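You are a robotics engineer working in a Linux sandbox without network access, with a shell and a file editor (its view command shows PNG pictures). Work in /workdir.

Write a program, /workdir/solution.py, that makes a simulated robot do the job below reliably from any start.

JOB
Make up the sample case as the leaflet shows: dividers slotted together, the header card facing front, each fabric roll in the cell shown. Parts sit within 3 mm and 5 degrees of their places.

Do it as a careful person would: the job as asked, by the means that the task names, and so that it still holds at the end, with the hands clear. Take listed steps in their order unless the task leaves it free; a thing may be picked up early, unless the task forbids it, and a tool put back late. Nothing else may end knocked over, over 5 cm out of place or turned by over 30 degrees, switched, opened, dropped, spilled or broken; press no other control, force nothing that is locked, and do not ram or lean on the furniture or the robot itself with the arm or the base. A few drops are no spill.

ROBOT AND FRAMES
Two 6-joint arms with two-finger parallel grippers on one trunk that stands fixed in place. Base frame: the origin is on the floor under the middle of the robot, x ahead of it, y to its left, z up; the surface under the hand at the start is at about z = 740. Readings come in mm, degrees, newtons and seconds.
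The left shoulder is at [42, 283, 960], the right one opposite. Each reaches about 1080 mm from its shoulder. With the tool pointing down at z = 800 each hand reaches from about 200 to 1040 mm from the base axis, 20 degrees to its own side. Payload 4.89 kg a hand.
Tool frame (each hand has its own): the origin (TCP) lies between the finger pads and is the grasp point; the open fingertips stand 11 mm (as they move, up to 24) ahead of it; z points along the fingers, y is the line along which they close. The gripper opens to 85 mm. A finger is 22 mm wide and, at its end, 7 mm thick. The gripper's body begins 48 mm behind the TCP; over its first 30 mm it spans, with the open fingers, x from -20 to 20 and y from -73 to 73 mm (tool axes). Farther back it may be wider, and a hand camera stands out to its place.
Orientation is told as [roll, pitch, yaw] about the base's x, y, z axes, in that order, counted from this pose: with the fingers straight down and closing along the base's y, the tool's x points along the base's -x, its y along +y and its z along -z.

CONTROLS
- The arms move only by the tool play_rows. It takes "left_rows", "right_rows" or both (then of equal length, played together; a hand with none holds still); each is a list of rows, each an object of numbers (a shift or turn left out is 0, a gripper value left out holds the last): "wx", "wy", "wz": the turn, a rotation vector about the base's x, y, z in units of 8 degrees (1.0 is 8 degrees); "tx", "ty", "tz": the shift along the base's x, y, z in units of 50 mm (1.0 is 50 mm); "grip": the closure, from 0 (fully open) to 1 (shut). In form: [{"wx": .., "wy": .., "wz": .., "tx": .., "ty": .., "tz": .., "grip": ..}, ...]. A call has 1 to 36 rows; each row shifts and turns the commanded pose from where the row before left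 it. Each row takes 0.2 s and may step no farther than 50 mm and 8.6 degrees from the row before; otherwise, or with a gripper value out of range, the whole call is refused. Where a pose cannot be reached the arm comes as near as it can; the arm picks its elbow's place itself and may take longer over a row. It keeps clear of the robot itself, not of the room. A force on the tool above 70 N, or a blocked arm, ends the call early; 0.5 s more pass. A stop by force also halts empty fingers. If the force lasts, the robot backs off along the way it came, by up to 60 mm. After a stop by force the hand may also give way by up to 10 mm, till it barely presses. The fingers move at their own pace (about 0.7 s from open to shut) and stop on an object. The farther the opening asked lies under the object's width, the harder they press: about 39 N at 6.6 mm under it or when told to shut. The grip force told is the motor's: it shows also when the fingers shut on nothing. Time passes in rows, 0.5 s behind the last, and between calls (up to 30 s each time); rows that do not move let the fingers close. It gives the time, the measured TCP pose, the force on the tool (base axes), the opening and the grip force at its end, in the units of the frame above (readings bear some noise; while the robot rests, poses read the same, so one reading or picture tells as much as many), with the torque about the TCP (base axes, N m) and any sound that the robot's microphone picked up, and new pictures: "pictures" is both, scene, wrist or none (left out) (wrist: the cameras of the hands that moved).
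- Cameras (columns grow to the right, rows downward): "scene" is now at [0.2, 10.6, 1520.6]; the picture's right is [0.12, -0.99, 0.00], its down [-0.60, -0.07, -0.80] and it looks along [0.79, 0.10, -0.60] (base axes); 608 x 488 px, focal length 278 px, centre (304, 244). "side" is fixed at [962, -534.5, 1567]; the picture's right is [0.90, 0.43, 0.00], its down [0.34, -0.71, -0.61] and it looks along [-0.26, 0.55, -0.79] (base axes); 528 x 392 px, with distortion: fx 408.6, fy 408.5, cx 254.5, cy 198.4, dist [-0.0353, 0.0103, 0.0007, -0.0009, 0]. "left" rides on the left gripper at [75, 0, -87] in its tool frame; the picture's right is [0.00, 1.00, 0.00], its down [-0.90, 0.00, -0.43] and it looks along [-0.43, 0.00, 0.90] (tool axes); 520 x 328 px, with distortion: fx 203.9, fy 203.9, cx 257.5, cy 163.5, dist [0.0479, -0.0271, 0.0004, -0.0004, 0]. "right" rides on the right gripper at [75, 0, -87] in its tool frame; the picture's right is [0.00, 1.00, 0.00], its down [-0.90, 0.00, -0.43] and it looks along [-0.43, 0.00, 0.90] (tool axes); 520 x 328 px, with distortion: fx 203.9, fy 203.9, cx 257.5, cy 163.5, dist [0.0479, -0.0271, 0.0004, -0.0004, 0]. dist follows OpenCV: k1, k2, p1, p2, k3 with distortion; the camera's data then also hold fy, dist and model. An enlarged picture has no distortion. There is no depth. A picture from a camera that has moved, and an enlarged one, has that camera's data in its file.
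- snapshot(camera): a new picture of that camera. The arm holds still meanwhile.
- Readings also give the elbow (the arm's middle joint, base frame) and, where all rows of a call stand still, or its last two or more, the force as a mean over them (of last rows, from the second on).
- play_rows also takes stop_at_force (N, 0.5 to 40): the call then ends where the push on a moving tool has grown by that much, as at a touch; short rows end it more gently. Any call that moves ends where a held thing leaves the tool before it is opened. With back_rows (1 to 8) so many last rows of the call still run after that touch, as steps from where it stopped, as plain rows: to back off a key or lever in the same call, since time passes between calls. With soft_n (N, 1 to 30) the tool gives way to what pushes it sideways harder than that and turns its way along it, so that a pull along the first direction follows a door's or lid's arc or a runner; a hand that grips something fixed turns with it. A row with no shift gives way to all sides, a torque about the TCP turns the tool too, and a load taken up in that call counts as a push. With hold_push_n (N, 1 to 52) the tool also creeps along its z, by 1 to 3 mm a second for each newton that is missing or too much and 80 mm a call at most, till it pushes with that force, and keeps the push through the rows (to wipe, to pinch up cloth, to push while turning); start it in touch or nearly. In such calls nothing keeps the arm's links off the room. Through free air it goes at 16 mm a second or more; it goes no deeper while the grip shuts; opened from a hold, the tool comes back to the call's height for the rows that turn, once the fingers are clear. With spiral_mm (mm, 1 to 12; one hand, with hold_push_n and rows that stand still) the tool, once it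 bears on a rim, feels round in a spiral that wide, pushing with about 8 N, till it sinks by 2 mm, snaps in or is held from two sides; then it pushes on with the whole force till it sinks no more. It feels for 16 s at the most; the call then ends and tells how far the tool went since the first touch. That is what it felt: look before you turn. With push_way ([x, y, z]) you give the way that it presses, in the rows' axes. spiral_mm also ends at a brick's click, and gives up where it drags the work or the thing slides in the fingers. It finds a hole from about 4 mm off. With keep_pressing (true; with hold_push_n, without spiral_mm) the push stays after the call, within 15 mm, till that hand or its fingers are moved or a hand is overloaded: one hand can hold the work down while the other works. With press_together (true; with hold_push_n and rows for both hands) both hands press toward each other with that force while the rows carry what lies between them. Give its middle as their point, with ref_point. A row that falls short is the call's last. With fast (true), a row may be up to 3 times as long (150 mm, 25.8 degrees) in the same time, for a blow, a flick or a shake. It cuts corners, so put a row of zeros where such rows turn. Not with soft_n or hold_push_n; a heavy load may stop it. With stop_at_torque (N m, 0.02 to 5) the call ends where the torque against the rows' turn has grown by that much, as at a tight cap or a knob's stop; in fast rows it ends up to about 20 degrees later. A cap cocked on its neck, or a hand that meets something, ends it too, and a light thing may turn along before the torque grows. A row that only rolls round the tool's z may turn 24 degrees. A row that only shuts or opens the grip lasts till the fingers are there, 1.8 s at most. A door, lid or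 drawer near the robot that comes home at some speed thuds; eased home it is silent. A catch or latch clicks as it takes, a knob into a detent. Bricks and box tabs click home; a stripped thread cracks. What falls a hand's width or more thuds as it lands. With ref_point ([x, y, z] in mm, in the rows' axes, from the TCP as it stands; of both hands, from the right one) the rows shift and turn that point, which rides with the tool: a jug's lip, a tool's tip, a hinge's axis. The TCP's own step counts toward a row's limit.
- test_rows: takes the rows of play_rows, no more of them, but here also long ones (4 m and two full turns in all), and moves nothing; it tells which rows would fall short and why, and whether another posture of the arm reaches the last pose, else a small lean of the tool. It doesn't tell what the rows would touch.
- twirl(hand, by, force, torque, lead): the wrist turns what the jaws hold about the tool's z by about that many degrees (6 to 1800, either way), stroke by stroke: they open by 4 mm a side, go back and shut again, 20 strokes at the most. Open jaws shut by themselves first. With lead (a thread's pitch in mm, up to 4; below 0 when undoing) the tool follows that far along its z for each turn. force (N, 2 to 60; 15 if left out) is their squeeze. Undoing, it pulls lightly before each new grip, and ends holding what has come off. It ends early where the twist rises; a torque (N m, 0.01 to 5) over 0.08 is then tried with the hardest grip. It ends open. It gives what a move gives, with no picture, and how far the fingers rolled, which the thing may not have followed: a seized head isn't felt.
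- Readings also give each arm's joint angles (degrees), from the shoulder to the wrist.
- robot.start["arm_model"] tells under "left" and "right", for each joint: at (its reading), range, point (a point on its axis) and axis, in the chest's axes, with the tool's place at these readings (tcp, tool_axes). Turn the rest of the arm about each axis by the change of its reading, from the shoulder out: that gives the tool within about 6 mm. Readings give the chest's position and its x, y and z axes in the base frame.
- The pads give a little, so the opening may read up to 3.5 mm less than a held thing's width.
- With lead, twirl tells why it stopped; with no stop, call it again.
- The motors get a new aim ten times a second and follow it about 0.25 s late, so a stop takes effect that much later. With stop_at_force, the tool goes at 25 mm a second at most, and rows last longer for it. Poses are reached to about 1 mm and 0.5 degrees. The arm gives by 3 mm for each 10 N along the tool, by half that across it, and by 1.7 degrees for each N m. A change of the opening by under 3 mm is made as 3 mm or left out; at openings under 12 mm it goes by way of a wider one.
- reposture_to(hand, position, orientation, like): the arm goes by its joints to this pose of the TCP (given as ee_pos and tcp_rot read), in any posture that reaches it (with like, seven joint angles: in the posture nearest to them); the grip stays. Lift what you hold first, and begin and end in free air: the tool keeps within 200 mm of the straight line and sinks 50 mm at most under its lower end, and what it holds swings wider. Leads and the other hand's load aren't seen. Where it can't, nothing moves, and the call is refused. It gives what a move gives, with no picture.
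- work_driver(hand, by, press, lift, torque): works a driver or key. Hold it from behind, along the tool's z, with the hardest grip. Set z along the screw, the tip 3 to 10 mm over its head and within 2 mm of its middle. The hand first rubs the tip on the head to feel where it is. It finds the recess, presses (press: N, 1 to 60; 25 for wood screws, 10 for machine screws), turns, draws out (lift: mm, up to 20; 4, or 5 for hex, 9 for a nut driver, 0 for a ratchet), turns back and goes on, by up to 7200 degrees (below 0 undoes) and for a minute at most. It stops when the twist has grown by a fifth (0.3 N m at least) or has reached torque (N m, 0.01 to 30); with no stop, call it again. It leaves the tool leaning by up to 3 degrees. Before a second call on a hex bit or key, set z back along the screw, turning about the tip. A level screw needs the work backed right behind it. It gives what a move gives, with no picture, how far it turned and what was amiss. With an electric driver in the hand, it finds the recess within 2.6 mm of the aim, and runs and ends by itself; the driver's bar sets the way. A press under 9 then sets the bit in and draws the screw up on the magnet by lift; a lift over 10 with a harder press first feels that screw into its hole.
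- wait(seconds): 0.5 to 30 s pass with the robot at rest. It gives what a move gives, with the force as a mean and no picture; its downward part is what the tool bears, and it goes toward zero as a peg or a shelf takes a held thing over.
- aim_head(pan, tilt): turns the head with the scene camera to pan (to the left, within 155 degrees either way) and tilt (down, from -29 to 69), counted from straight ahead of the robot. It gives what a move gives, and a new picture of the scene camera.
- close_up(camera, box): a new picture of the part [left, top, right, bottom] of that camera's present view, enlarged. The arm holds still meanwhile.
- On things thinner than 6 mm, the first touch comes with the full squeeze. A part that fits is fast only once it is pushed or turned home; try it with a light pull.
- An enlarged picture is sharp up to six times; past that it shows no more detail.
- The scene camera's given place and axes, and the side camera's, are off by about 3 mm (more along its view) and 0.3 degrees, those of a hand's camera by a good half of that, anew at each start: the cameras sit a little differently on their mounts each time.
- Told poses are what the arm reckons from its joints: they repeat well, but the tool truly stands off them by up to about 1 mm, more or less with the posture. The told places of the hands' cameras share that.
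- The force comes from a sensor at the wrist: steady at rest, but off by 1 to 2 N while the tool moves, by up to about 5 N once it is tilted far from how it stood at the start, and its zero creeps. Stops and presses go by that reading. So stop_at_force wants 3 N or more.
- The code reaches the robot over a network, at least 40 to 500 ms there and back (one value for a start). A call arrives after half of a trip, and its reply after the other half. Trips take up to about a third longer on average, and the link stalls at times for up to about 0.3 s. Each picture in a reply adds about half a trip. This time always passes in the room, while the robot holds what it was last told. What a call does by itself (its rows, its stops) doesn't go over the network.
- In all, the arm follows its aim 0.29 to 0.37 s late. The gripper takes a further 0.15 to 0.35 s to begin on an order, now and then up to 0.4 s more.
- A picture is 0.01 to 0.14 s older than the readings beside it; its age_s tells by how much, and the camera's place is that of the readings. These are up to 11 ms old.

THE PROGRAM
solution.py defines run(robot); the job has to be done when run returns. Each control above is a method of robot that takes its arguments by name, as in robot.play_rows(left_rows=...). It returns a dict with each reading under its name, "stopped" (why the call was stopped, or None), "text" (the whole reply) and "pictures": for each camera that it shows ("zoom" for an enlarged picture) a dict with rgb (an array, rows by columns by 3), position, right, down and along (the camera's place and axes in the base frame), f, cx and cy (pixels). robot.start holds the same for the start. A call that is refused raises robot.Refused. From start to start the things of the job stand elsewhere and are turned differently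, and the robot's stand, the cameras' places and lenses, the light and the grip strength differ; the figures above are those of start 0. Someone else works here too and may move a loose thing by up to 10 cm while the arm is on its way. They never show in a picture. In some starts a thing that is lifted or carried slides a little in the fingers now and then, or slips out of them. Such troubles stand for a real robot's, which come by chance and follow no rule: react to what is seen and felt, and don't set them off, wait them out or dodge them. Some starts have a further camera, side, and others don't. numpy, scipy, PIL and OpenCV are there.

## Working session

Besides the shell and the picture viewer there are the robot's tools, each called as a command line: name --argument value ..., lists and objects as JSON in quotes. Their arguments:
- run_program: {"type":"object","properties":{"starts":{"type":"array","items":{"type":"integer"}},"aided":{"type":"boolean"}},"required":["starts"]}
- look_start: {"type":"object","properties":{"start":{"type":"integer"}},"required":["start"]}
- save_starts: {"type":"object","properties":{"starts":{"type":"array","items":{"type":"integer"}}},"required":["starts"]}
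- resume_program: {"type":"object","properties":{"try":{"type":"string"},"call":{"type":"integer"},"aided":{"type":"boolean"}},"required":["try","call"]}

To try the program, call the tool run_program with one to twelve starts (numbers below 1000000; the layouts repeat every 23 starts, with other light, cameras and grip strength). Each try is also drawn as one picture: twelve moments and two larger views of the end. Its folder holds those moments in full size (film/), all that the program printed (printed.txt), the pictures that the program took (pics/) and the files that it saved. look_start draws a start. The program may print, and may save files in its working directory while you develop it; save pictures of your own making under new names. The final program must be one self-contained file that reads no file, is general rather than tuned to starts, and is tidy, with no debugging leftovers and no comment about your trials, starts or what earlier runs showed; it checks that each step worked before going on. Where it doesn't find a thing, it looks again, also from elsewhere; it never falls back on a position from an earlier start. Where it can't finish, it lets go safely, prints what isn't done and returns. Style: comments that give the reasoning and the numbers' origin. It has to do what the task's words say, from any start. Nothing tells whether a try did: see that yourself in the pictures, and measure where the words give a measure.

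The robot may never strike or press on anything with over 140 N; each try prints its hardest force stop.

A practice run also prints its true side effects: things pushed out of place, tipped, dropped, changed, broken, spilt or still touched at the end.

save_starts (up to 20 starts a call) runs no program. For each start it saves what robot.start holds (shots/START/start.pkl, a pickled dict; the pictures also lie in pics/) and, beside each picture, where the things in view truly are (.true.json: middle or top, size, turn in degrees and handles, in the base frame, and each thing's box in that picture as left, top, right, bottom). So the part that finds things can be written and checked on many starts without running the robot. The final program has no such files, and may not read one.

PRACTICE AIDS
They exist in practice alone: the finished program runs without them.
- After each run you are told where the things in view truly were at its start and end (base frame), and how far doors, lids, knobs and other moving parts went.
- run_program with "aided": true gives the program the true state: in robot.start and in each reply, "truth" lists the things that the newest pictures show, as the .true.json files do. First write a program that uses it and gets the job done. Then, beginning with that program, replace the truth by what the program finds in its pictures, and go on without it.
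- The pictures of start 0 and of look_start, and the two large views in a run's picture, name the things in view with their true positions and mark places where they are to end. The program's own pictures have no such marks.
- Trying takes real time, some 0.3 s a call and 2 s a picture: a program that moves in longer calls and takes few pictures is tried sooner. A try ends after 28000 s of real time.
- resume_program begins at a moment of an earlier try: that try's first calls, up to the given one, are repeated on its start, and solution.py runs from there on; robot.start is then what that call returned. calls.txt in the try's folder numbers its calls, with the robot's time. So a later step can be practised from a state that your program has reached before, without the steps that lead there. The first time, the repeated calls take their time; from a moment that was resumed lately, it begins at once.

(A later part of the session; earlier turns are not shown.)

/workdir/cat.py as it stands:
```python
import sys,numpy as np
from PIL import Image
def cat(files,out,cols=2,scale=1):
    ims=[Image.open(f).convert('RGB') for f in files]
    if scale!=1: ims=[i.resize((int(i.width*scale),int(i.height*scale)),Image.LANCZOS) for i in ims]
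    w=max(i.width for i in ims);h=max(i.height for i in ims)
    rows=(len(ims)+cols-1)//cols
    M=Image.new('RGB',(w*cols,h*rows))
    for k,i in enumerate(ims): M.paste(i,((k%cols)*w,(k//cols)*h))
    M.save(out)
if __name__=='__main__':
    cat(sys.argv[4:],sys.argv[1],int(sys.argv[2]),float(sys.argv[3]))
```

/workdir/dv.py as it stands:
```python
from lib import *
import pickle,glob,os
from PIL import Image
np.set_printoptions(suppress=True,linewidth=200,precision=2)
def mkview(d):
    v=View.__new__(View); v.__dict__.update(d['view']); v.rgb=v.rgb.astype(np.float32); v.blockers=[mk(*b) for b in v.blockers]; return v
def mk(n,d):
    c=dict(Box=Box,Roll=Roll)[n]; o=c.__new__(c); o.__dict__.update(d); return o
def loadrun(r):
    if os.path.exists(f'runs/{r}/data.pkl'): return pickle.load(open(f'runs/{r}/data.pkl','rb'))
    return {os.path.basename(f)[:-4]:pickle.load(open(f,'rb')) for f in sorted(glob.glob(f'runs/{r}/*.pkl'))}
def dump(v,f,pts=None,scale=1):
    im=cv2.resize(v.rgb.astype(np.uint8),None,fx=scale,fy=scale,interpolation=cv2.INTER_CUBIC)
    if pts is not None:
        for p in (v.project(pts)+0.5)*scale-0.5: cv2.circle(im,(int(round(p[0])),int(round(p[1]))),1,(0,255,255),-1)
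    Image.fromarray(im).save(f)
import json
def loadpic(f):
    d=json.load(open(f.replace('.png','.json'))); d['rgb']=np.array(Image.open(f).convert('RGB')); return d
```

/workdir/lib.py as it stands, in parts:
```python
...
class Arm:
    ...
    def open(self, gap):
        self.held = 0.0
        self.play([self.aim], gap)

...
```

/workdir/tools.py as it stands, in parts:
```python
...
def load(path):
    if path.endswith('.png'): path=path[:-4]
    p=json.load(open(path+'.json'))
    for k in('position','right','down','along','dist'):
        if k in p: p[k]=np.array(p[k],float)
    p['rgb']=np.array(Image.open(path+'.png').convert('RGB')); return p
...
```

run_program --starts '[112,113,114,115,116,117,118,119,120,121,122,123]' --aided true

```text
start 112: the program ran to its end; ended at 235 s after 125 calls; force stops 0; side effects: none; picture: runs/027_start112/film.png
truly, at the start (base frame, mm): sample case middle [764.0, 74.0, 769.0], turned -96.0 degrees; long divider middle [681.0, 298.0, 768.0], turned -104.0 degrees; cross divider middle [759.0, 278.0, 768.0], turned -104.0 degrees; long divider middle [720.0, 288.0, 768.0], turned -104.0 degrees; cross divider middle [797.0, 268.0, 768.0], turned -104.0 degrees; header card middle [833.0, 259.0, 810.0], turned -104.0 degrees; fabric roll middle [800.0, -169.0, 775.0], turned -95.0 degrees; fabric roll middle [872.0, -256.0, 775.0], turned -127.0 degrees; fabric roll middle [635.0, -72.0, 775.0], turned -82.0 degrees; fabric roll middle [908.0, 19.0, 775.0], turned -66.0 degrees; fabric roll middle [667.0, -170.0, 775.0], turned 91.0 degrees; fabric roll middle [891.0, -168.0, 775.0], turned -82.0 degrees; fabric roll middle [737.0, -154.0, 775.0], turned -78.0 degrees; fabric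 roll middle [760.0, -256.0, 775.0], turned -119.0 degrees; fabric roll middle [848.0, -77.0, 775.0], turned -80.0 degrees; slotted block middle [759.0, 278.0, 750.0], turned -104.0 degrees
truly, at the end (base frame, mm): sample case middle [764.0, 74.0, 769.0], turned -96.0 degrees; long divider middle [783.0, 72.0, 767.0], turned -96.0 degrees; cross divider middle [743.0, 47.0, 788.0], turned -179.0 degrees; long divider middle [736.0, 76.0, 767.0], turned -96.0 degrees; cross divider middle [762.0, 100.0, 767.0], turned 174.0 degrees; header card middle [841.0, 67.0, 809.0], turned -96.0 degrees; fabric roll middle [800.0, -169.0, 775.0], turned -95.0 degrees; fabric roll middle [872.0, -256.0, 775.0], turned -127.0 degrees; fabric roll middle [635.0, -72.0, 775.0], turned -82.0 degrees; fabric roll middle [908.0, 19.0, 775.0], turned -66.0 degrees; fabric roll middle [667.0, -170.0, 775.0], turned 91.0 degrees; fabric roll middle [891.0, -168.0, 775.0], turned -82.0 degrees; fabric roll middle [737.0, -154.0, 775.0], turned -78.0 degrees; fabric roll middle [760.0, -256.0, 775.0], turned -119.0 degrees; fabric roll middle [848.0, -77.0, 775.0], turned -80.0 degrees; slotted block middle [759.0, 278.0, 750.0], turned -104.0 degrees
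[4] [([743.0, 47.0, 788.0], -179.0, 90), ([762.0, 100.0, 767.0], 174.0, 0)]
SABOTAGE 4 9 [747.1  49.7 861.1  -0.2   0.2  -6. ]
TROUBLE let go
INSPECT 3 [908.59  21.35 773.36] 0.09 0.95

start 113: the program ran to its end; ended at 159 s after 68 calls; force stops 0; side effects: none; picture: runs/027_start113/film.png
truly, at the start (base frame, mm): sample case middle [842.0, 121.0, 769.0], turned -100.0 degrees; long divider middle [711.0, 382.0, 768.0], turned -111.0 degrees; cross divider middle [786.0, 353.0, 768.0], turned -111.0 degrees; long divider middle [748.0, 368.0, 768.0], turned -111.0 degrees; cross divider middle [823.0, 339.0, 768.0], turned -111.0 degrees; header card middle [858.0, 326.0, 810.0], turned -111.0 degrees; fabric roll middle [816.0, -106.0, 775.0], turned -81.0 degrees; fabric roll middle [985.0, -86.0, 775.0], turned -104.0 degrees; fabric roll middle [695.0, -21.0, 775.0], turned -141.0 degrees; fabric roll middle [906.0, -60.0, 775.0], turned -84.0 degrees; fabric roll middle [748.0, -264.0, 775.0], turned -13.0 degrees; fabric roll middle [878.0, -160.0, 775.0], turned -87.0 degrees; fabric roll middle [687.0, -152.0, 775.0], turned -66.0 degrees; fabric roll middle [839.0, -236.0, 775.0], turned -93.0 degrees; fabric roll middle [764.0, -27.0, 775.0], turned -100.0 degrees; slotted block middle [786.0, 353.0, 750.0], turned -111.0 degrees
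truly, at the end (base frame, mm): sample case middle [840.0, 120.0, 769.0], turned -95.0 degrees; long divider middle [859.0, 119.0, 767.0], turned -95.0 degrees; cross divider middle [786.0, 353.0, 768.0], turned -111.0 degrees; long divider middle [796.0, 236.0, 789.0], turned -86.0 degrees; cross divider middle [824.0, 339.0, 768.0], turned -111.0 degrees; header card middle [858.0, 326.0, 810.0], turned -111.0 degrees; fabric roll middle [816.0, -106.0, 775.0], turned -81.0 degrees; fabric roll middle [985.0, -86.0, 775.0], turned -104.0 degrees; fabric roll middle [695.0, -21.0, 775.0], turned -141.0 degrees; fabric roll middle [906.0, -60.0, 775.0], turned -84.0 degrees; fabric roll middle [748.0, -264.0, 775.0], turned -13.0 degrees; fabric roll middle [878.0, -160.0, 775.0], turned -87.0 degrees; fabric roll middle [687.0, -152.0, 775.0], turned -66.0 degrees; fabric roll middle [839.0, -236.0, 775.0], turned -93.0 degrees; fabric roll middle [764.0, -27.0, 775.0], turned -100.0 degrees; leaflet middle [1086.0, 198.0, 873.0], turned -83.0 degrees
[1] [([859.0, 119.0, 767.0], -95.0, 0), ([796.0, 236.0, 789.0], -86.0, 90)]
SABOTAGE 1 3 [811.9 107.6 871.8   0.   -0.1  84.9]
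TROUBLE let go

start 114: the program ran to its end; ended at 214 s after 112 calls; force stops 0; side effects: none; picture: runs/027_start114/film.png
truly, at the start (base frame, mm): sample case middle [801.0, 43.0, 769.0], turned -12.0 degrees; long divider middle [680.0, 269.0, 768.0], turned -88.0 degrees; cross divider middle [760.0, 272.0, 768.0], turned -88.0 degrees; long divider middle [720.0, 271.0, 768.0], turned -88.0 degrees; cross divider middle [800.0, 273.0, 768.0], turned -88.0 degrees; header card middle [837.0, 275.0, 810.0], turned -88.0 degrees; fabric roll middle [845.0, -181.0, 775.0], turned -103.0 degrees; fabric roll middle [943.0, -266.0, 775.0], turned -76.0 degrees; fabric roll middle [706.0, -99.0, 775.0], turned -103.0 degrees; fabric roll middle [913.0, -112.0, 775.0], turned -85.0 degrees; fabric roll middle [733.0, -242.0, 775.0], turned -155.0 degrees; fabric roll middle [908.0, -184.0, 775.0], turned -83.0 degrees; fabric roll middle [775.0, -130.0, 775.0], turned -70.0 degrees; fabric roll middle [854.0, -256.0, 775.0], turned -92.0 degrees; fabric roll middle [842.0, -96.0, 775.0], turned -7.0 degrees; slotted block middle [760.0, 272.0, 750.0], turned -88.0 degrees
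truly, at the end (base frame, mm): sample case middle [799.0, 44.0, 769.0], turned -65.0 degrees; long divider middle [816.0, 52.0, 767.0], turned -65.0 degrees; cross divider middle [761.0, 272.0, 768.0], turned -88.0 degrees; long divider middle [774.0, 32.0, 767.0], turned -65.0 degrees; cross divider middle [784.0, 147.0, 792.0], turned -131.0 degrees; header card middle [870.0, 77.0, 809.0], turned -65.0 degrees; fabric roll middle [845.0, -181.0, 775.0], turned -103.0 degrees; fabric roll middle [943.0, -266.0, 775.0], turned -76.0 degrees; fabric roll middle [706.0, -99.0, 775.0], turned -103.0 degrees; fabric roll middle [913.0, -112.0, 775.0], turned -85.0 degrees; fabric roll middle [733.0, -242.0, 775.0], turned -155.0 degrees; fabric roll middle [908.0, -184.0, 775.0], turned -83.0 degrees; fabric roll middle [775.0, -130.0, 775.0], turned -70.0 degrees; fabric roll middle [854.0, -256.0, 775.0], turned -92.0 degrees; fabric roll middle [842.0, -96.0, 775.0], turned -7.0 degrees; slotted block middle [761.0, 272.0, 750.0], turned -88.0 degrees
[3] [([761.0, 272.0, 768.0], -88.0, 0), ([784.0, 147.0, 792.0], -131.0, 28)]
SABOTAGE 3 5 [776.8  61.9 937.7   0.1   0.1  24.7]
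TROUBLE let go

start 115: the program ran to its end; ended at 186 s after 96 calls; force stops 0; side effects: none; picture: runs/027_start115/film.png
truly, at the start (base frame, mm): sample case middle [789.0, -10.0, 769.0], turned -101.0 degrees; long divider middle [647.0, 182.0, 768.0], turned -57.0 degrees; cross divider middle [714.0, 226.0, 768.0], turned -57.0 degrees; long divider middle [680.0, 204.0, 768.0], turned -57.0 degrees; cross divider middle [747.0, 248.0, 768.0], turned -57.0 degrees; header card middle [778.0, 269.0, 810.0], turned -57.0 degrees; fabric roll middle [735.0, -219.0, 775.0], turned -89.0 degrees; fabric roll middle [891.0, -292.0, 775.0], turned -79.0 degrees; fabric roll middle [646.0, -127.0, 775.0], turned -95.0 degrees; fabric roll middle [831.0, -163.0, 775.0], turned -94.0 degrees; fabric roll middle [611.0, -289.0, 775.0], turned -86.0 degrees; fabric roll middle [931.0, -217.0, 775.0], turned -113.0 degrees; fabric roll middle [619.0, -230.0, 775.0], turned -87.0 degrees; fabric roll middle [683.0, -308.0, 775.0], turned 111.0 degrees; fabric roll middle [721.0, -163.0, 775.0], turned -92.0 degrees; slotted block middle [714.0, 226.0, 750.0], turned -57.0 degrees
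truly, at the end (base frame, mm): sample case middle [789.0, -9.0, 769.0], turned -100.0 degrees; long divider middle [808.0, -12.0, 767.0], turned -100.0 degrees; cross divider middle [713.0, 226.0, 768.0], turned -57.0 degrees; long divider middle [761.0, -3.0, 767.0], turned -100.0 degrees; cross divider middle [758.0, 161.0, 771.0], turned -103.0 degrees; header card middle [865.0, -22.0, 809.0], turned -101.0 degrees; fabric roll middle [735.0, -219.0, 775.0], turned -89.0 degrees; fabric roll middle [891.0, -292.0, 775.0], turned -79.0 degrees; fabric roll middle [646.0, -127.0, 775.0], turned -95.0 degrees; fabric roll middle [831.0, -163.0, 775.0], turned -94.0 degrees; fabric roll middle [611.0, -289.0, 775.0], turned -86.0 degrees; fabric roll middle [931.0, -217.0, 775.0], turned -113.0 degrees; fabric roll middle [619.0, -230.0, 775.0], turned -87.0 degrees; fabric roll middle [683.0, -308.0, 775.0], turned 111.0 degrees; fabric roll middle [721.0, -163.0, 775.0], turned -92.0 degrees; slotted block middle [714.0, 226.0, 750.0], turned -57.0 degrees
[3] [([713.0, 226.0, 768.0], -57.0, 3), ([758.0, 161.0, 771.0], -103.0, 18)]
SABOTAGE 3 5 [763.1 128.7 871.8   0.   -0.1  52.8]
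TROUBLE let go

start 116: the program ran to its end; ended at 113 s after 58 calls; force stops 0; side effects: none; picture: runs/027_start116/film.png
truly, at the start (base frame, mm): sample case middle [785.0, 23.0, 769.0], turned -87.0 degrees; long divider middle [791.0, 243.0, 768.0], turned -90.0 degrees; cross divider middle [871.0, 243.0, 768.0], turned -90.0 degrees; long divider middle [831.0, 243.0, 768.0], turned -90.0 degrees; cross divider middle [911.0, 243.0, 768.0], turned -90.0 degrees; header card middle [948.0, 243.0, 810.0], turned -90.0 degrees; fabric roll middle [792.0, -208.0, 775.0], turned -98.0 degrees; fabric roll middle [890.0, -324.0, 775.0], turned -81.0 degrees; fabric roll middle [641.0, -59.0, 775.0], turned -58.0 degrees; fabric roll middle [946.0, -117.0, 775.0], turned 148.0 degrees; fabric roll middle [670.0, -266.0, 775.0], turned -77.0 degrees; fabric roll middle [976.0, -184.0, 775.0], turned -99.0 degrees; fabric roll middle [668.0, -153.0, 775.0], turned -107.0 degrees; fabric roll middle [803.0, -332.0, 775.0], turned -59.0 degrees; fabric roll middle [837.0, -143.0, 775.0], turned -75.0 degrees; slotted block middle [871.0, 243.0, 750.0], turned -90.0 degrees
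truly, at the end (base frame, mm): sample case middle [785.0, 23.0, 769.0], turned -87.0 degrees; long divider middle [803.0, 25.0, 767.0], turned -87.0 degrees; cross divider middle [871.0, 243.0, 768.0], turned -90.0 degrees; long divider middle [810.0, 176.0, 795.0], turned -90.0 degrees; cross divider middle [911.0, 243.0, 768.0], turned -90.0 degrees; header card middle [947.0, 243.0, 810.0], turned -90.0 degrees; fabric roll middle [792.0, -208.0, 775.0], turned -98.0 degrees; fabric roll middle [890.0, -324.0, 775.0], turned -81.0 degrees; fabric roll middle [641.0, -59.0, 775.0], turned -58.0 degrees; fabric roll middle [946.0, -117.0, 775.0], turned 148.0 degrees; fabric roll middle [670.0, -266.0, 775.0], turned -77.0 degrees; fabric roll middle [976.0, -184.0, 775.0], turned -99.0 degrees; fabric roll middle [668.0, -153.0, 775.0], turned -107.0 degrees; fabric roll middle [803.0, -332.0, 775.0], turned -59.0 degrees; fabric roll middle [837.0, -143.0, 775.0], turned -75.0 degrees; slotted block middle [871.0, 243.0, 750.0], turned -90.0 degrees
[1] [([803.0, 25.0, 767.0], -87.0, 0), ([810.0, 176.0, 795.0], -90.0, 11)]
SABOTAGE 1 1 [778.7  73.8 871.8  -0.2  -0.2  91.9]
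TROUBLE let go

start 117: the program ran to its end; ended at 170 s after 75 calls; force stops 0; side effects: none; picture: runs/027_start117/film.png
truly, at the start (base frame, mm): sample case middle [835.0, 128.0, 769.0], turned 91.0 degrees; long divider middle [762.0, 384.0, 768.0], turned -111.0 degrees; cross divider middle [836.0, 355.0, 768.0], turned -111.0 degrees; long divider middle [799.0, 369.0, 768.0], turned -111.0 degrees; cross divider middle [874.0, 340.0, 768.0], turned -111.0 degrees; header card middle [908.0, 326.0, 810.0], turned -111.0 degrees; fabric roll middle [928.0, -131.0, 775.0], turned -88.0 degrees; fabric roll middle [940.0, -195.0, 775.0], turned -76.0 degrees; fabric roll middle [791.0, -114.0, 775.0], turned -96.0 degrees; fabric roll middle [934.0, -30.0, 775.0], turned -97.0 degrees; fabric roll middle [630.0, -189.0, 775.0], turned -64.0 degrees; fabric roll middle [857.0, -118.0, 775.0], turned 61.0 degrees; fabric roll middle [706.0, -152.0, 775.0], turned -82.0 degrees; fabric roll middle [825.0, -190.0, 775.0], turned -74.0 degrees; fabric roll middle [681.0, -28.0, 775.0], turned -54.0 degrees; slotted block middle [836.0, 355.0, 750.0], turned -111.0 degrees
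truly, at the end (base frame, mm): sample case middle [755.0, 134.0, 769.0], turned -65.0 degrees; long divider middle [772.0, 142.0, 767.0], turned -65.0 degrees; cross divider middle [836.0, 355.0, 768.0], turned -111.0 degrees; long divider middle [757.0, 296.0, 776.0], turned -98.0 degrees; cross divider middle [873.0, 340.0, 768.0], turned -111.0 degrees; header card middle [907.0, 327.0, 810.0], turned -111.0 degrees; fabric roll middle [928.0, -131.0, 775.0], turned -88.0 degrees; fabric roll middle [940.0, -195.0, 775.0], turned -76.0 degrees; fabric roll middle [791.0, -114.0, 775.0], turned -96.0 degrees; fabric roll middle [934.0, -30.0, 775.0], turned -97.0 degrees; fabric roll middle [630.0, -189.0, 775.0], turned -64.0 degrees; fabric roll middle [857.0, -118.0, 775.0], turned 61.0 degrees; fabric roll middle [706.0, -152.0, 775.0], turned -82.0 degrees; fabric roll middle [825.0, -190.0, 775.0], turned -74.0 degrees; fabric roll middle [681.0, -28.0, 775.0], turned -54.0 degrees; slotted block middle [836.0, 355.0, 750.0], turned -111.0 degrees
[1] [([772.0, 142.0, 767.0], -65.0, 0), ([757.0, 296.0, 776.0], -98.0, 96)]
TROUBLE the case is not where it was
SABOTAGE 1 1 [752.9 182.5 871.9  -0.3  -0.1 102. ]
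TROUBLE let go

start 118: the program ran to its end; ended at 195 s after 122 calls; force stops 0; side effects: none; picture: runs/027_start118/film.png
truly, at the start (base frame, mm): sample case middle [852.0, 106.0, 769.0], turned -90.0 degrees; long divider middle [844.0, 379.0, 768.0], turned -123.0 degrees; cross divider middle [911.0, 335.0, 768.0], turned -123.0 degrees; long divider middle [877.0, 357.0, 768.0], turned -123.0 degrees; cross divider middle [944.0, 313.0, 768.0], turned -123.0 degrees; header card middle [975.0, 293.0, 810.0], turned -123.0 degrees; fabric roll middle [811.0, -133.0, 775.0], turned -86.0 degrees; fabric roll middle [883.0, -230.0, 775.0], turned -51.0 degrees; fabric roll middle [622.0, 56.0, 775.0], turned -98.0 degrees; fabric roll middle [896.0, -58.0, 775.0], turned -99.0 degrees; fabric roll middle [648.0, -190.0, 775.0], turned -40.0 degrees; fabric roll middle [988.0, -103.0, 775.0], turned -119.0 degrees; fabric roll middle [723.0, -130.0, 775.0], turned -95.0 degrees; fabric roll middle [812.0, -236.0, 775.0], turned -94.0 degrees; fabric roll middle [821.0, -51.0, 775.0], turned -89.0 degrees; slotted block middle [911.0, 335.0, 750.0], turned -123.0 degrees
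truly, at the end (base frame, mm): sample case middle [852.0, 106.0, 769.0], turned -90.0 degrees; long divider middle [871.0, 106.0, 767.0], turned -90.0 degrees; cross divider middle [900.0, 295.0, 780.0], turned -131.0 degrees; long divider middle [824.0, 106.0, 767.0], turned -91.0 degrees; cross divider middle [848.0, 131.0, 767.0], turned 180.0 degrees; header card middle [930.0, 107.0, 809.0], turned -90.0 degrees; fabric roll middle [811.0, -133.0, 775.0], turned -86.0 degrees; fabric roll middle [883.0, -230.0, 775.0], turned -51.0 degrees; fabric roll middle [622.0, 56.0, 775.0], turned -98.0 degrees; fabric roll middle [896.0, -58.0, 775.0], turned -99.0 degrees; fabric roll middle [648.0, -190.0, 775.0], turned -40.0 degrees; fabric roll middle [988.0, -103.0, 775.0], turned -119.0 degrees; fabric roll middle [723.0, -130.0, 775.0], turned -95.0 degrees; fabric roll middle [812.0, -236.0, 775.0], turned -94.0 degrees; fabric roll middle [821.0, -51.0, 775.0], turned -89.0 degrees; slotted block middle [912.0, 334.0, 750.0], turned -123.0 degrees
[4] [([900.0, 295.0, 780.0], -131.0, 0), ([848.0, 131.0, 767.0], 180.0, 0)]
SABOTAGE 4 0 [876.7 210.3 936.6   0.   -0.1  28.4]
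TROUBLE let go

start 119: the program ran to its end; ended at 244 s after 131 calls; force stops 0; side effects: none; picture: runs/027_start119/film.png
truly, at the start (base frame, mm): sample case middle [830.0, -20.0, 769.0], turned -89.0 degrees; long divider middle [773.0, 182.0, 768.0], turned -76.0 degrees; cross divider middle [850.0, 202.0, 768.0], turned -76.0 degrees; long divider middle [811.0, 192.0, 768.0], turned -76.0 degrees; cross divider middle [889.0, 212.0, 768.0], turned -76.0 degrees; header card middle [925.0, 221.0, 810.0], turned -76.0 degrees; fabric roll middle [866.0, -278.0, 775.0], turned -91.0 degrees; fabric roll middle [920.0, -337.0, 775.0], turned -82.0 degrees; fabric roll middle [756.0, -171.0, 775.0], turned 103.0 degrees; fabric roll middle [925.0, -166.0, 775.0], turned -97.0 degrees; fabric roll middle [702.0, -255.0, 775.0], turned 165.0 degrees; fabric roll middle [927.0, -253.0, 775.0], turned -68.0 degrees; fabric roll middle [780.0, -320.0, 775.0], turned -114.0 degrees; fabric roll middle [856.0, -375.0, 775.0], turned -91.0 degrees; fabric roll middle [826.0, -219.0, 775.0], turned -92.0 degrees; slotted block middle [850.0, 202.0, 750.0], turned -76.0 degrees
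truly, at the end (base frame, mm): sample case middle [825.0, -19.0, 769.0], turned -83.0 degrees; long divider middle [843.0, -17.0, 767.0], turned -83.0 degrees; cross divider middle [826.0, 179.0, 761.0], turned -83.0 degrees; long divider middle [797.0, -22.0, 767.0], turned -83.0 degrees; cross divider middle [817.0, 6.0, 767.0], turned -173.0 degrees; header card middle [901.0, -8.0, 809.0], turned -83.0 degrees; fabric roll middle [866.0, -278.0, 775.0], turned -91.0 degrees; fabric roll middle [920.0, -337.0, 775.0], turned -82.0 degrees; fabric roll middle [756.0, -171.0, 775.0], turned 103.0 degrees; fabric roll middle [925.0, -166.0, 775.0], turned -97.0 degrees; fabric roll middle [702.0, -255.0, 775.0], turned 165.0 degrees; fabric roll middle [927.0, -253.0, 775.0], turned -68.0 degrees; fabric roll middle [780.0, -320.0, 775.0], turned -114.0 degrees; fabric roll middle [856.0, -375.0, 775.0], turned -91.0 degrees; fabric roll middle [826.0, -219.0, 775.0], turned -92.0 degrees; slotted block middle [851.0, 202.0, 750.0], turned -76.0 degrees
[4] [([826.0, 179.0, 761.0], -83.0, 90), ([817.0, 6.0, 767.0], -173.0, 0)]
SABOTAGE 4 0 [839.4 129.7 871.8  -0.1   0.1  74.8]
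TROUBLE let go

start 120: the program ran to its end; ended at 163 s after 89 calls; force stops 0; side effects: none; picture: runs/027_start120/film.png
truly, at the start (base frame, mm): sample case middle [890.0, 70.0, 769.0], turned -96.0 degrees; long divider middle [697.0, 263.0, 768.0], turned -81.0 degrees; cross divider middle [776.0, 277.0, 768.0], turned -81.0 degrees; long divider middle [736.0, 270.0, 768.0], turned -81.0 degrees; cross divider middle [815.0, 283.0, 768.0], turned -81.0 degrees; header card middle [852.0, 289.0, 810.0], turned -81.0 degrees; fabric roll middle [849.0, -165.0, 775.0], turned -121.0 degrees; fabric roll middle [1019.0, -153.0, 775.0], turned -96.0 degrees; fabric roll middle [676.0, 29.0, 775.0], turned -122.0 degrees; fabric roll middle [946.0, -110.0, 775.0], turned -92.0 degrees; fabric roll middle [690.0, -257.0, 775.0], turned 137.0 degrees; fabric roll middle [917.0, -176.0, 775.0], turned -104.0 degrees; fabric roll middle [763.0, -178.0, 775.0], turned -63.0 degrees; fabric roll middle [928.0, -246.0, 775.0], turned -72.0 degrees; fabric roll middle [788.0, -91.0, 775.0], turned 61.0 degrees; slotted block middle [776.0, 277.0, 750.0], turned -81.0 degrees
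truly, at the end (base frame, mm): sample case middle [865.0, 70.0, 769.0], turned -79.0 degrees; long divider middle [883.0, 73.0, 767.0], turned -79.0 degrees; cross divider middle [776.0, 277.0, 768.0], turned -81.0 degrees; long divider middle [837.0, 64.0, 767.0], turned -79.0 degrees; cross divider middle [816.0, 283.0, 768.0], turned -81.0 degrees; header card middle [947.0, 242.0, 741.0], turned -93.0 degrees; fabric roll middle [849.0, -165.0, 775.0], turned -121.0 degrees; fabric roll middle [1019.0, -153.0, 775.0], turned -96.0 degrees; fabric roll middle [676.0, 29.0, 775.0], turned -122.0 degrees; fabric roll middle [946.0, -110.0, 775.0], turned -92.0 degrees; fabric roll middle [690.0, -257.0, 775.0], turned 137.0 degrees; fabric roll middle [917.0, -176.0, 775.0], turned -104.0 degrees; fabric roll middle [763.0, -178.0, 775.0], turned -63.0 degrees; fabric roll middle [928.0, -246.0, 775.0], turned -72.0 degrees; fabric roll middle [788.0, -91.0, 775.0], turned 61.0 degrees; slotted block middle [776.0, 277.0, 750.0], turned -81.0 degrees
[2] [([947.0, 242.0, 741.0], -93.0, 90)]
SABOTAGE 2 1 [927.3 117.1 956.    0.   24.9 100.6]
TROUBLE let go

start 121: the program ran to its end; ended at 235 s after 135 calls; force stops 0; side effects: none; picture: runs/027_start121/film.png
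truly, at the start (base frame, mm): sample case middle [818.0, -58.0, 769.0], turned 85.0 degrees; long divider middle [744.0, 189.0, 768.0], turned -114.0 degrees; cross divider middle [816.0, 156.0, 768.0], turned -114.0 degrees; long divider middle [780.0, 172.0, 768.0], turned -114.0 degrees; cross divider middle [853.0, 139.0, 768.0], turned -114.0 degrees; header card middle [887.0, 124.0, 810.0], turned -114.0 degrees; fabric roll middle [839.0, -283.0, 775.0], turned -87.0 degrees; fabric roll middle [1022.0, -294.0, 775.0], turned -35.0 degrees; fabric roll middle [756.0, -199.0, 775.0], turned -71.0 degrees; fabric roll middle [921.0, -198.0, 775.0], turned -83.0 degrees; fabric roll middle [746.0, -340.0, 775.0], turned -140.0 degrees; fabric roll middle [938.0, -311.0, 775.0], turned 13.0 degrees; fabric roll middle [672.0, -196.0, 775.0], turned -61.0 degrees; fabric roll middle [839.0, -353.0, 775.0], turned -72.0 degrees; fabric roll middle [823.0, -207.0, 775.0], turned -107.0 degrees; slotted block middle [816.0, 156.0, 750.0], turned -114.0 degrees
truly, at the end (base frame, mm): sample case middle [750.0, -56.0, 769.0], turned -64.0 degrees; long divider middle [767.0, -49.0, 767.0], turned -64.0 degrees; cross divider middle [756.0, -97.0, 788.0], turned -153.0 degrees; long divider middle [725.0, -69.0, 767.0], turned -64.0 degrees; cross divider middle [734.0, -36.0, 767.0], turned -154.0 degrees; header card middle [819.0, -23.0, 809.0], turned -65.0 degrees; fabric roll middle [839.0, -283.0, 775.0], turned -87.0 degrees; fabric roll middle [1022.0, -294.0, 775.0], turned -35.0 degrees; fabric roll middle [756.0, -199.0, 775.0], turned -71.0 degrees; fabric roll middle [921.0, -198.0, 775.0], turned -83.0 degrees; fabric roll middle [746.0,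 -340.0, 775.0], turned -140.0 degrees; fabric roll middle [938.0, -311.0, 775.0], turned 13.0 degrees; fabric roll middle [672.0, -196.0, 775.0], turned -61.0 degrees; fabric roll middle [839.0, -353.0, 775.0], turned -72.0 degrees; fabric roll middle [823.0, -207.0, 775.0], turned -107.0 degrees; slotted block middle [807.0, 160.0, 750.0], turned -115.0 degrees
[4] [([756.0, -97.0, 788.0], -153.0, 90), ([734.0, -36.0, 767.0], -154.0, 0)]
cross BLOCKED [ 0.67 -0.68 36.31] [0.02 1.66 2.2 ] [ 0.08 -0.09  0.06] 41.73
SABOTAGE 4 6 [748.1 -85.2 860.9   0.5  -0.3  25.6]
TROUBLE let go

start 122: the program ran to its end; ended at 243 s after 125 calls; force stops 0; side effects: none; picture: runs/027_start122/film.png
truly, at the start (base frame, mm): sample case middle [853.0, -20.0, 769.0], turned -90.0 degrees; long divider middle [827.0, 200.0, 768.0], turned -92.0 degrees; cross divider middle [907.0, 197.0, 768.0], turned -92.0 degrees; long divider middle [867.0, 198.0, 768.0], turned -92.0 degrees; cross divider middle [947.0, 196.0, 768.0], turned -92.0 degrees; header card middle [984.0, 195.0, 810.0], turned -92.0 degrees; fabric roll middle [856.0, -271.0, 775.0], turned -111.0 degrees; fabric roll middle [984.0, -352.0, 775.0], turned -11.0 degrees; fabric roll middle [704.0, -183.0, 775.0], turned -88.0 degrees; fabric roll middle [930.0, -172.0, 775.0], turned -90.0 degrees; fabric roll middle [733.0, -370.0, 775.0], turned -111.0 degrees; fabric roll middle [987.0, -253.0, 775.0], turned 9.0 degrees; fabric roll middle [677.0, -250.0, 775.0], turned -83.0 degrees; fabric roll middle [867.0, -377.0, 775.0], turned -118.0 degrees; fabric roll middle [766.0, -211.0, 775.0], turned -90.0 degrees; slotted block middle [907.0, 197.0, 750.0], turned -92.0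 degrees
truly, at the end (base frame, mm): sample case middle [831.0, -12.0, 769.0], turned -84.0 degrees; long divider middle [849.0, -10.0, 767.0], turned -84.0 degrees; cross divider middle [839.0, 96.0, 781.0], turned -137.0 degrees; long divider middle [803.0, -15.0, 767.0], turned -84.0 degrees; cross divider middle [824.0, 13.0, 767.0], turned -174.0 degrees; header card middle [907.0, -3.0, 809.0], turned -84.0 degrees; fabric roll middle [856.0, -271.0, 775.0], turned -111.0 degrees; fabric roll middle [984.0, -352.0, 775.0], turned -11.0 degrees; fabric roll middle [704.0, -183.0, 775.0], turned -88.0 degrees; fabric roll middle [930.0, -172.0, 775.0], turned -90.0 degrees; fabric roll middle [733.0, -370.0, 775.0], turned -111.0 degrees; fabric roll middle [987.0, -253.0, 775.0], turned 9.0 degrees; fabric roll middle [677.0, -250.0, 775.0], turned -83.0 degrees; fabric roll middle [867.0, -377.0, 775.0], turned -118.0 degrees; fabric roll middle [766.0, -211.0, 775.0], turned -90.0 degrees; slotted block middle [909.0, 197.0, 750.0], turned -91.0 degrees
[4] [([839.0, 96.0, 781.0], -137.0, 105), ([824.0, 13.0, 767.0], -174.0, 0)]
SABOTAGE 4 5 [836.6   5.3 937.9   0.1  -0.3  21.2]
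TROUBLE let go

start 123: the program ran to its end; ended at 324 s after 170 calls; force stops 0; side effects: none; picture: runs/027_start123/film.png
truly, at the start (base frame, mm): sample case middle [888.0, -57.0, 769.0], turned -92.0 degrees; long divider middle [669.0, 155.0, 768.0], turned -94.0 degrees; cross divider middle [748.0, 150.0, 768.0], turned -94.0 degrees; long divider middle [708.0, 153.0, 768.0], turned -94.0 degrees; cross divider middle [788.0, 147.0, 768.0], turned -94.0 degrees; header card middle [825.0, 144.0, 810.0], turned -94.0 degrees; fabric roll middle [862.0, -279.0, 775.0], turned 156.0 degrees; fabric roll middle [1041.0, -343.0, 775.0], turned -92.0 degrees; fabric roll middle [705.0, -190.0, 775.0], turned -95.0 degrees; fabric roll middle [913.0, -213.0, 775.0], turned -87.0 degrees; fabric roll middle [716.0, -360.0, 775.0], turned -118.0 degrees; fabric roll middle [976.0, -186.0, 775.0], turned -71.0 degrees; fabric roll middle [715.0, -250.0, 775.0], turned -100.0 degrees; fabric roll middle [832.0, -367.0, 775.0], turned -61.0 degrees; fabric roll middle [817.0, -205.0, 775.0], turned -94.0 degrees; slotted block middle [748.0, 150.0, 750.0], turned -94.0 degrees
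truly, at the end (base frame, mm): sample case middle [809.0, -50.0, 769.0], turned -86.0 degrees; long divider middle [828.0, -49.0, 767.0], turned -86.0 degrees; cross divider middle [753.0, 148.0, 768.0], turned -94.0 degrees; long divider middle [781.0, -52.0, 767.0], turned -86.0 degrees; cross divider middle [802.0, -25.0, 767.0], turned -176.0 degrees; header card middle [886.0, -44.0, 809.0], turned -86.0 degrees; fabric roll middle [862.0, -279.0, 775.0], turned 156.0 degrees; fabric roll middle [1041.0, -343.0, 775.0], turned -92.0 degrees; fabric roll middle [705.0, -190.0, 775.0], turned -95.0 degrees; fabric roll middle [913.0, -213.0, 775.0], turned -87.0 degrees; fabric roll middle [716.0, -360.0, 775.0], turned -118.0 degrees; fabric roll middle [976.0, -186.0, 775.0], turned -71.0 degrees; fabric roll middle [715.0, -250.0, 775.0], turned -100.0 degrees; fabric roll middle [832.0, -367.0, 775.0], turned -61.0 degrees; fabric roll middle [817.0, -205.0, 775.0], turned -94.0 degrees; slotted block middle [753.0, 150.0, 750.0], turned -94.0 degrees
[4] [([753.0, 148.0, 768.0], -94.0, 0), ([802.0, -25.0, 767.0], -176.0, 0)]
long BLOCKED deep [ 0.62 -0.7  17.49]
long BLOCKED [-1.9  -0.45  6.04] [-5.46  2.13  7.8 ] [ 0.   -0.16 -0.02] 54.15
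long BLOCKED [-2.68  0.7   2.64] [-3.34 -0.93  6.3 ] [ 0.01 -0.16 -0.02] 50.81
TROUBLE the long part does not go in
SABOTAGE 4 -1 [765.9  92.5 871.8   0.2  -0.2  63.4]
TROUBLE let go
```

```bash
cd /workdir; cat > t_x.py <<'E'
from dv import *
k=0
for r in sorted(glob.glob('runs/027_*')):
    d=pickle.load(open(r+f'/side1.pkl','rb')); v=mkview(d); k+=1
    dump(v,f'v/p{k:02d}.png')
E
rm -f v/p??.png; python t_x.py;  python cat.py v/a.png 3 1 v/p??.png
```

```text
(no output)
```

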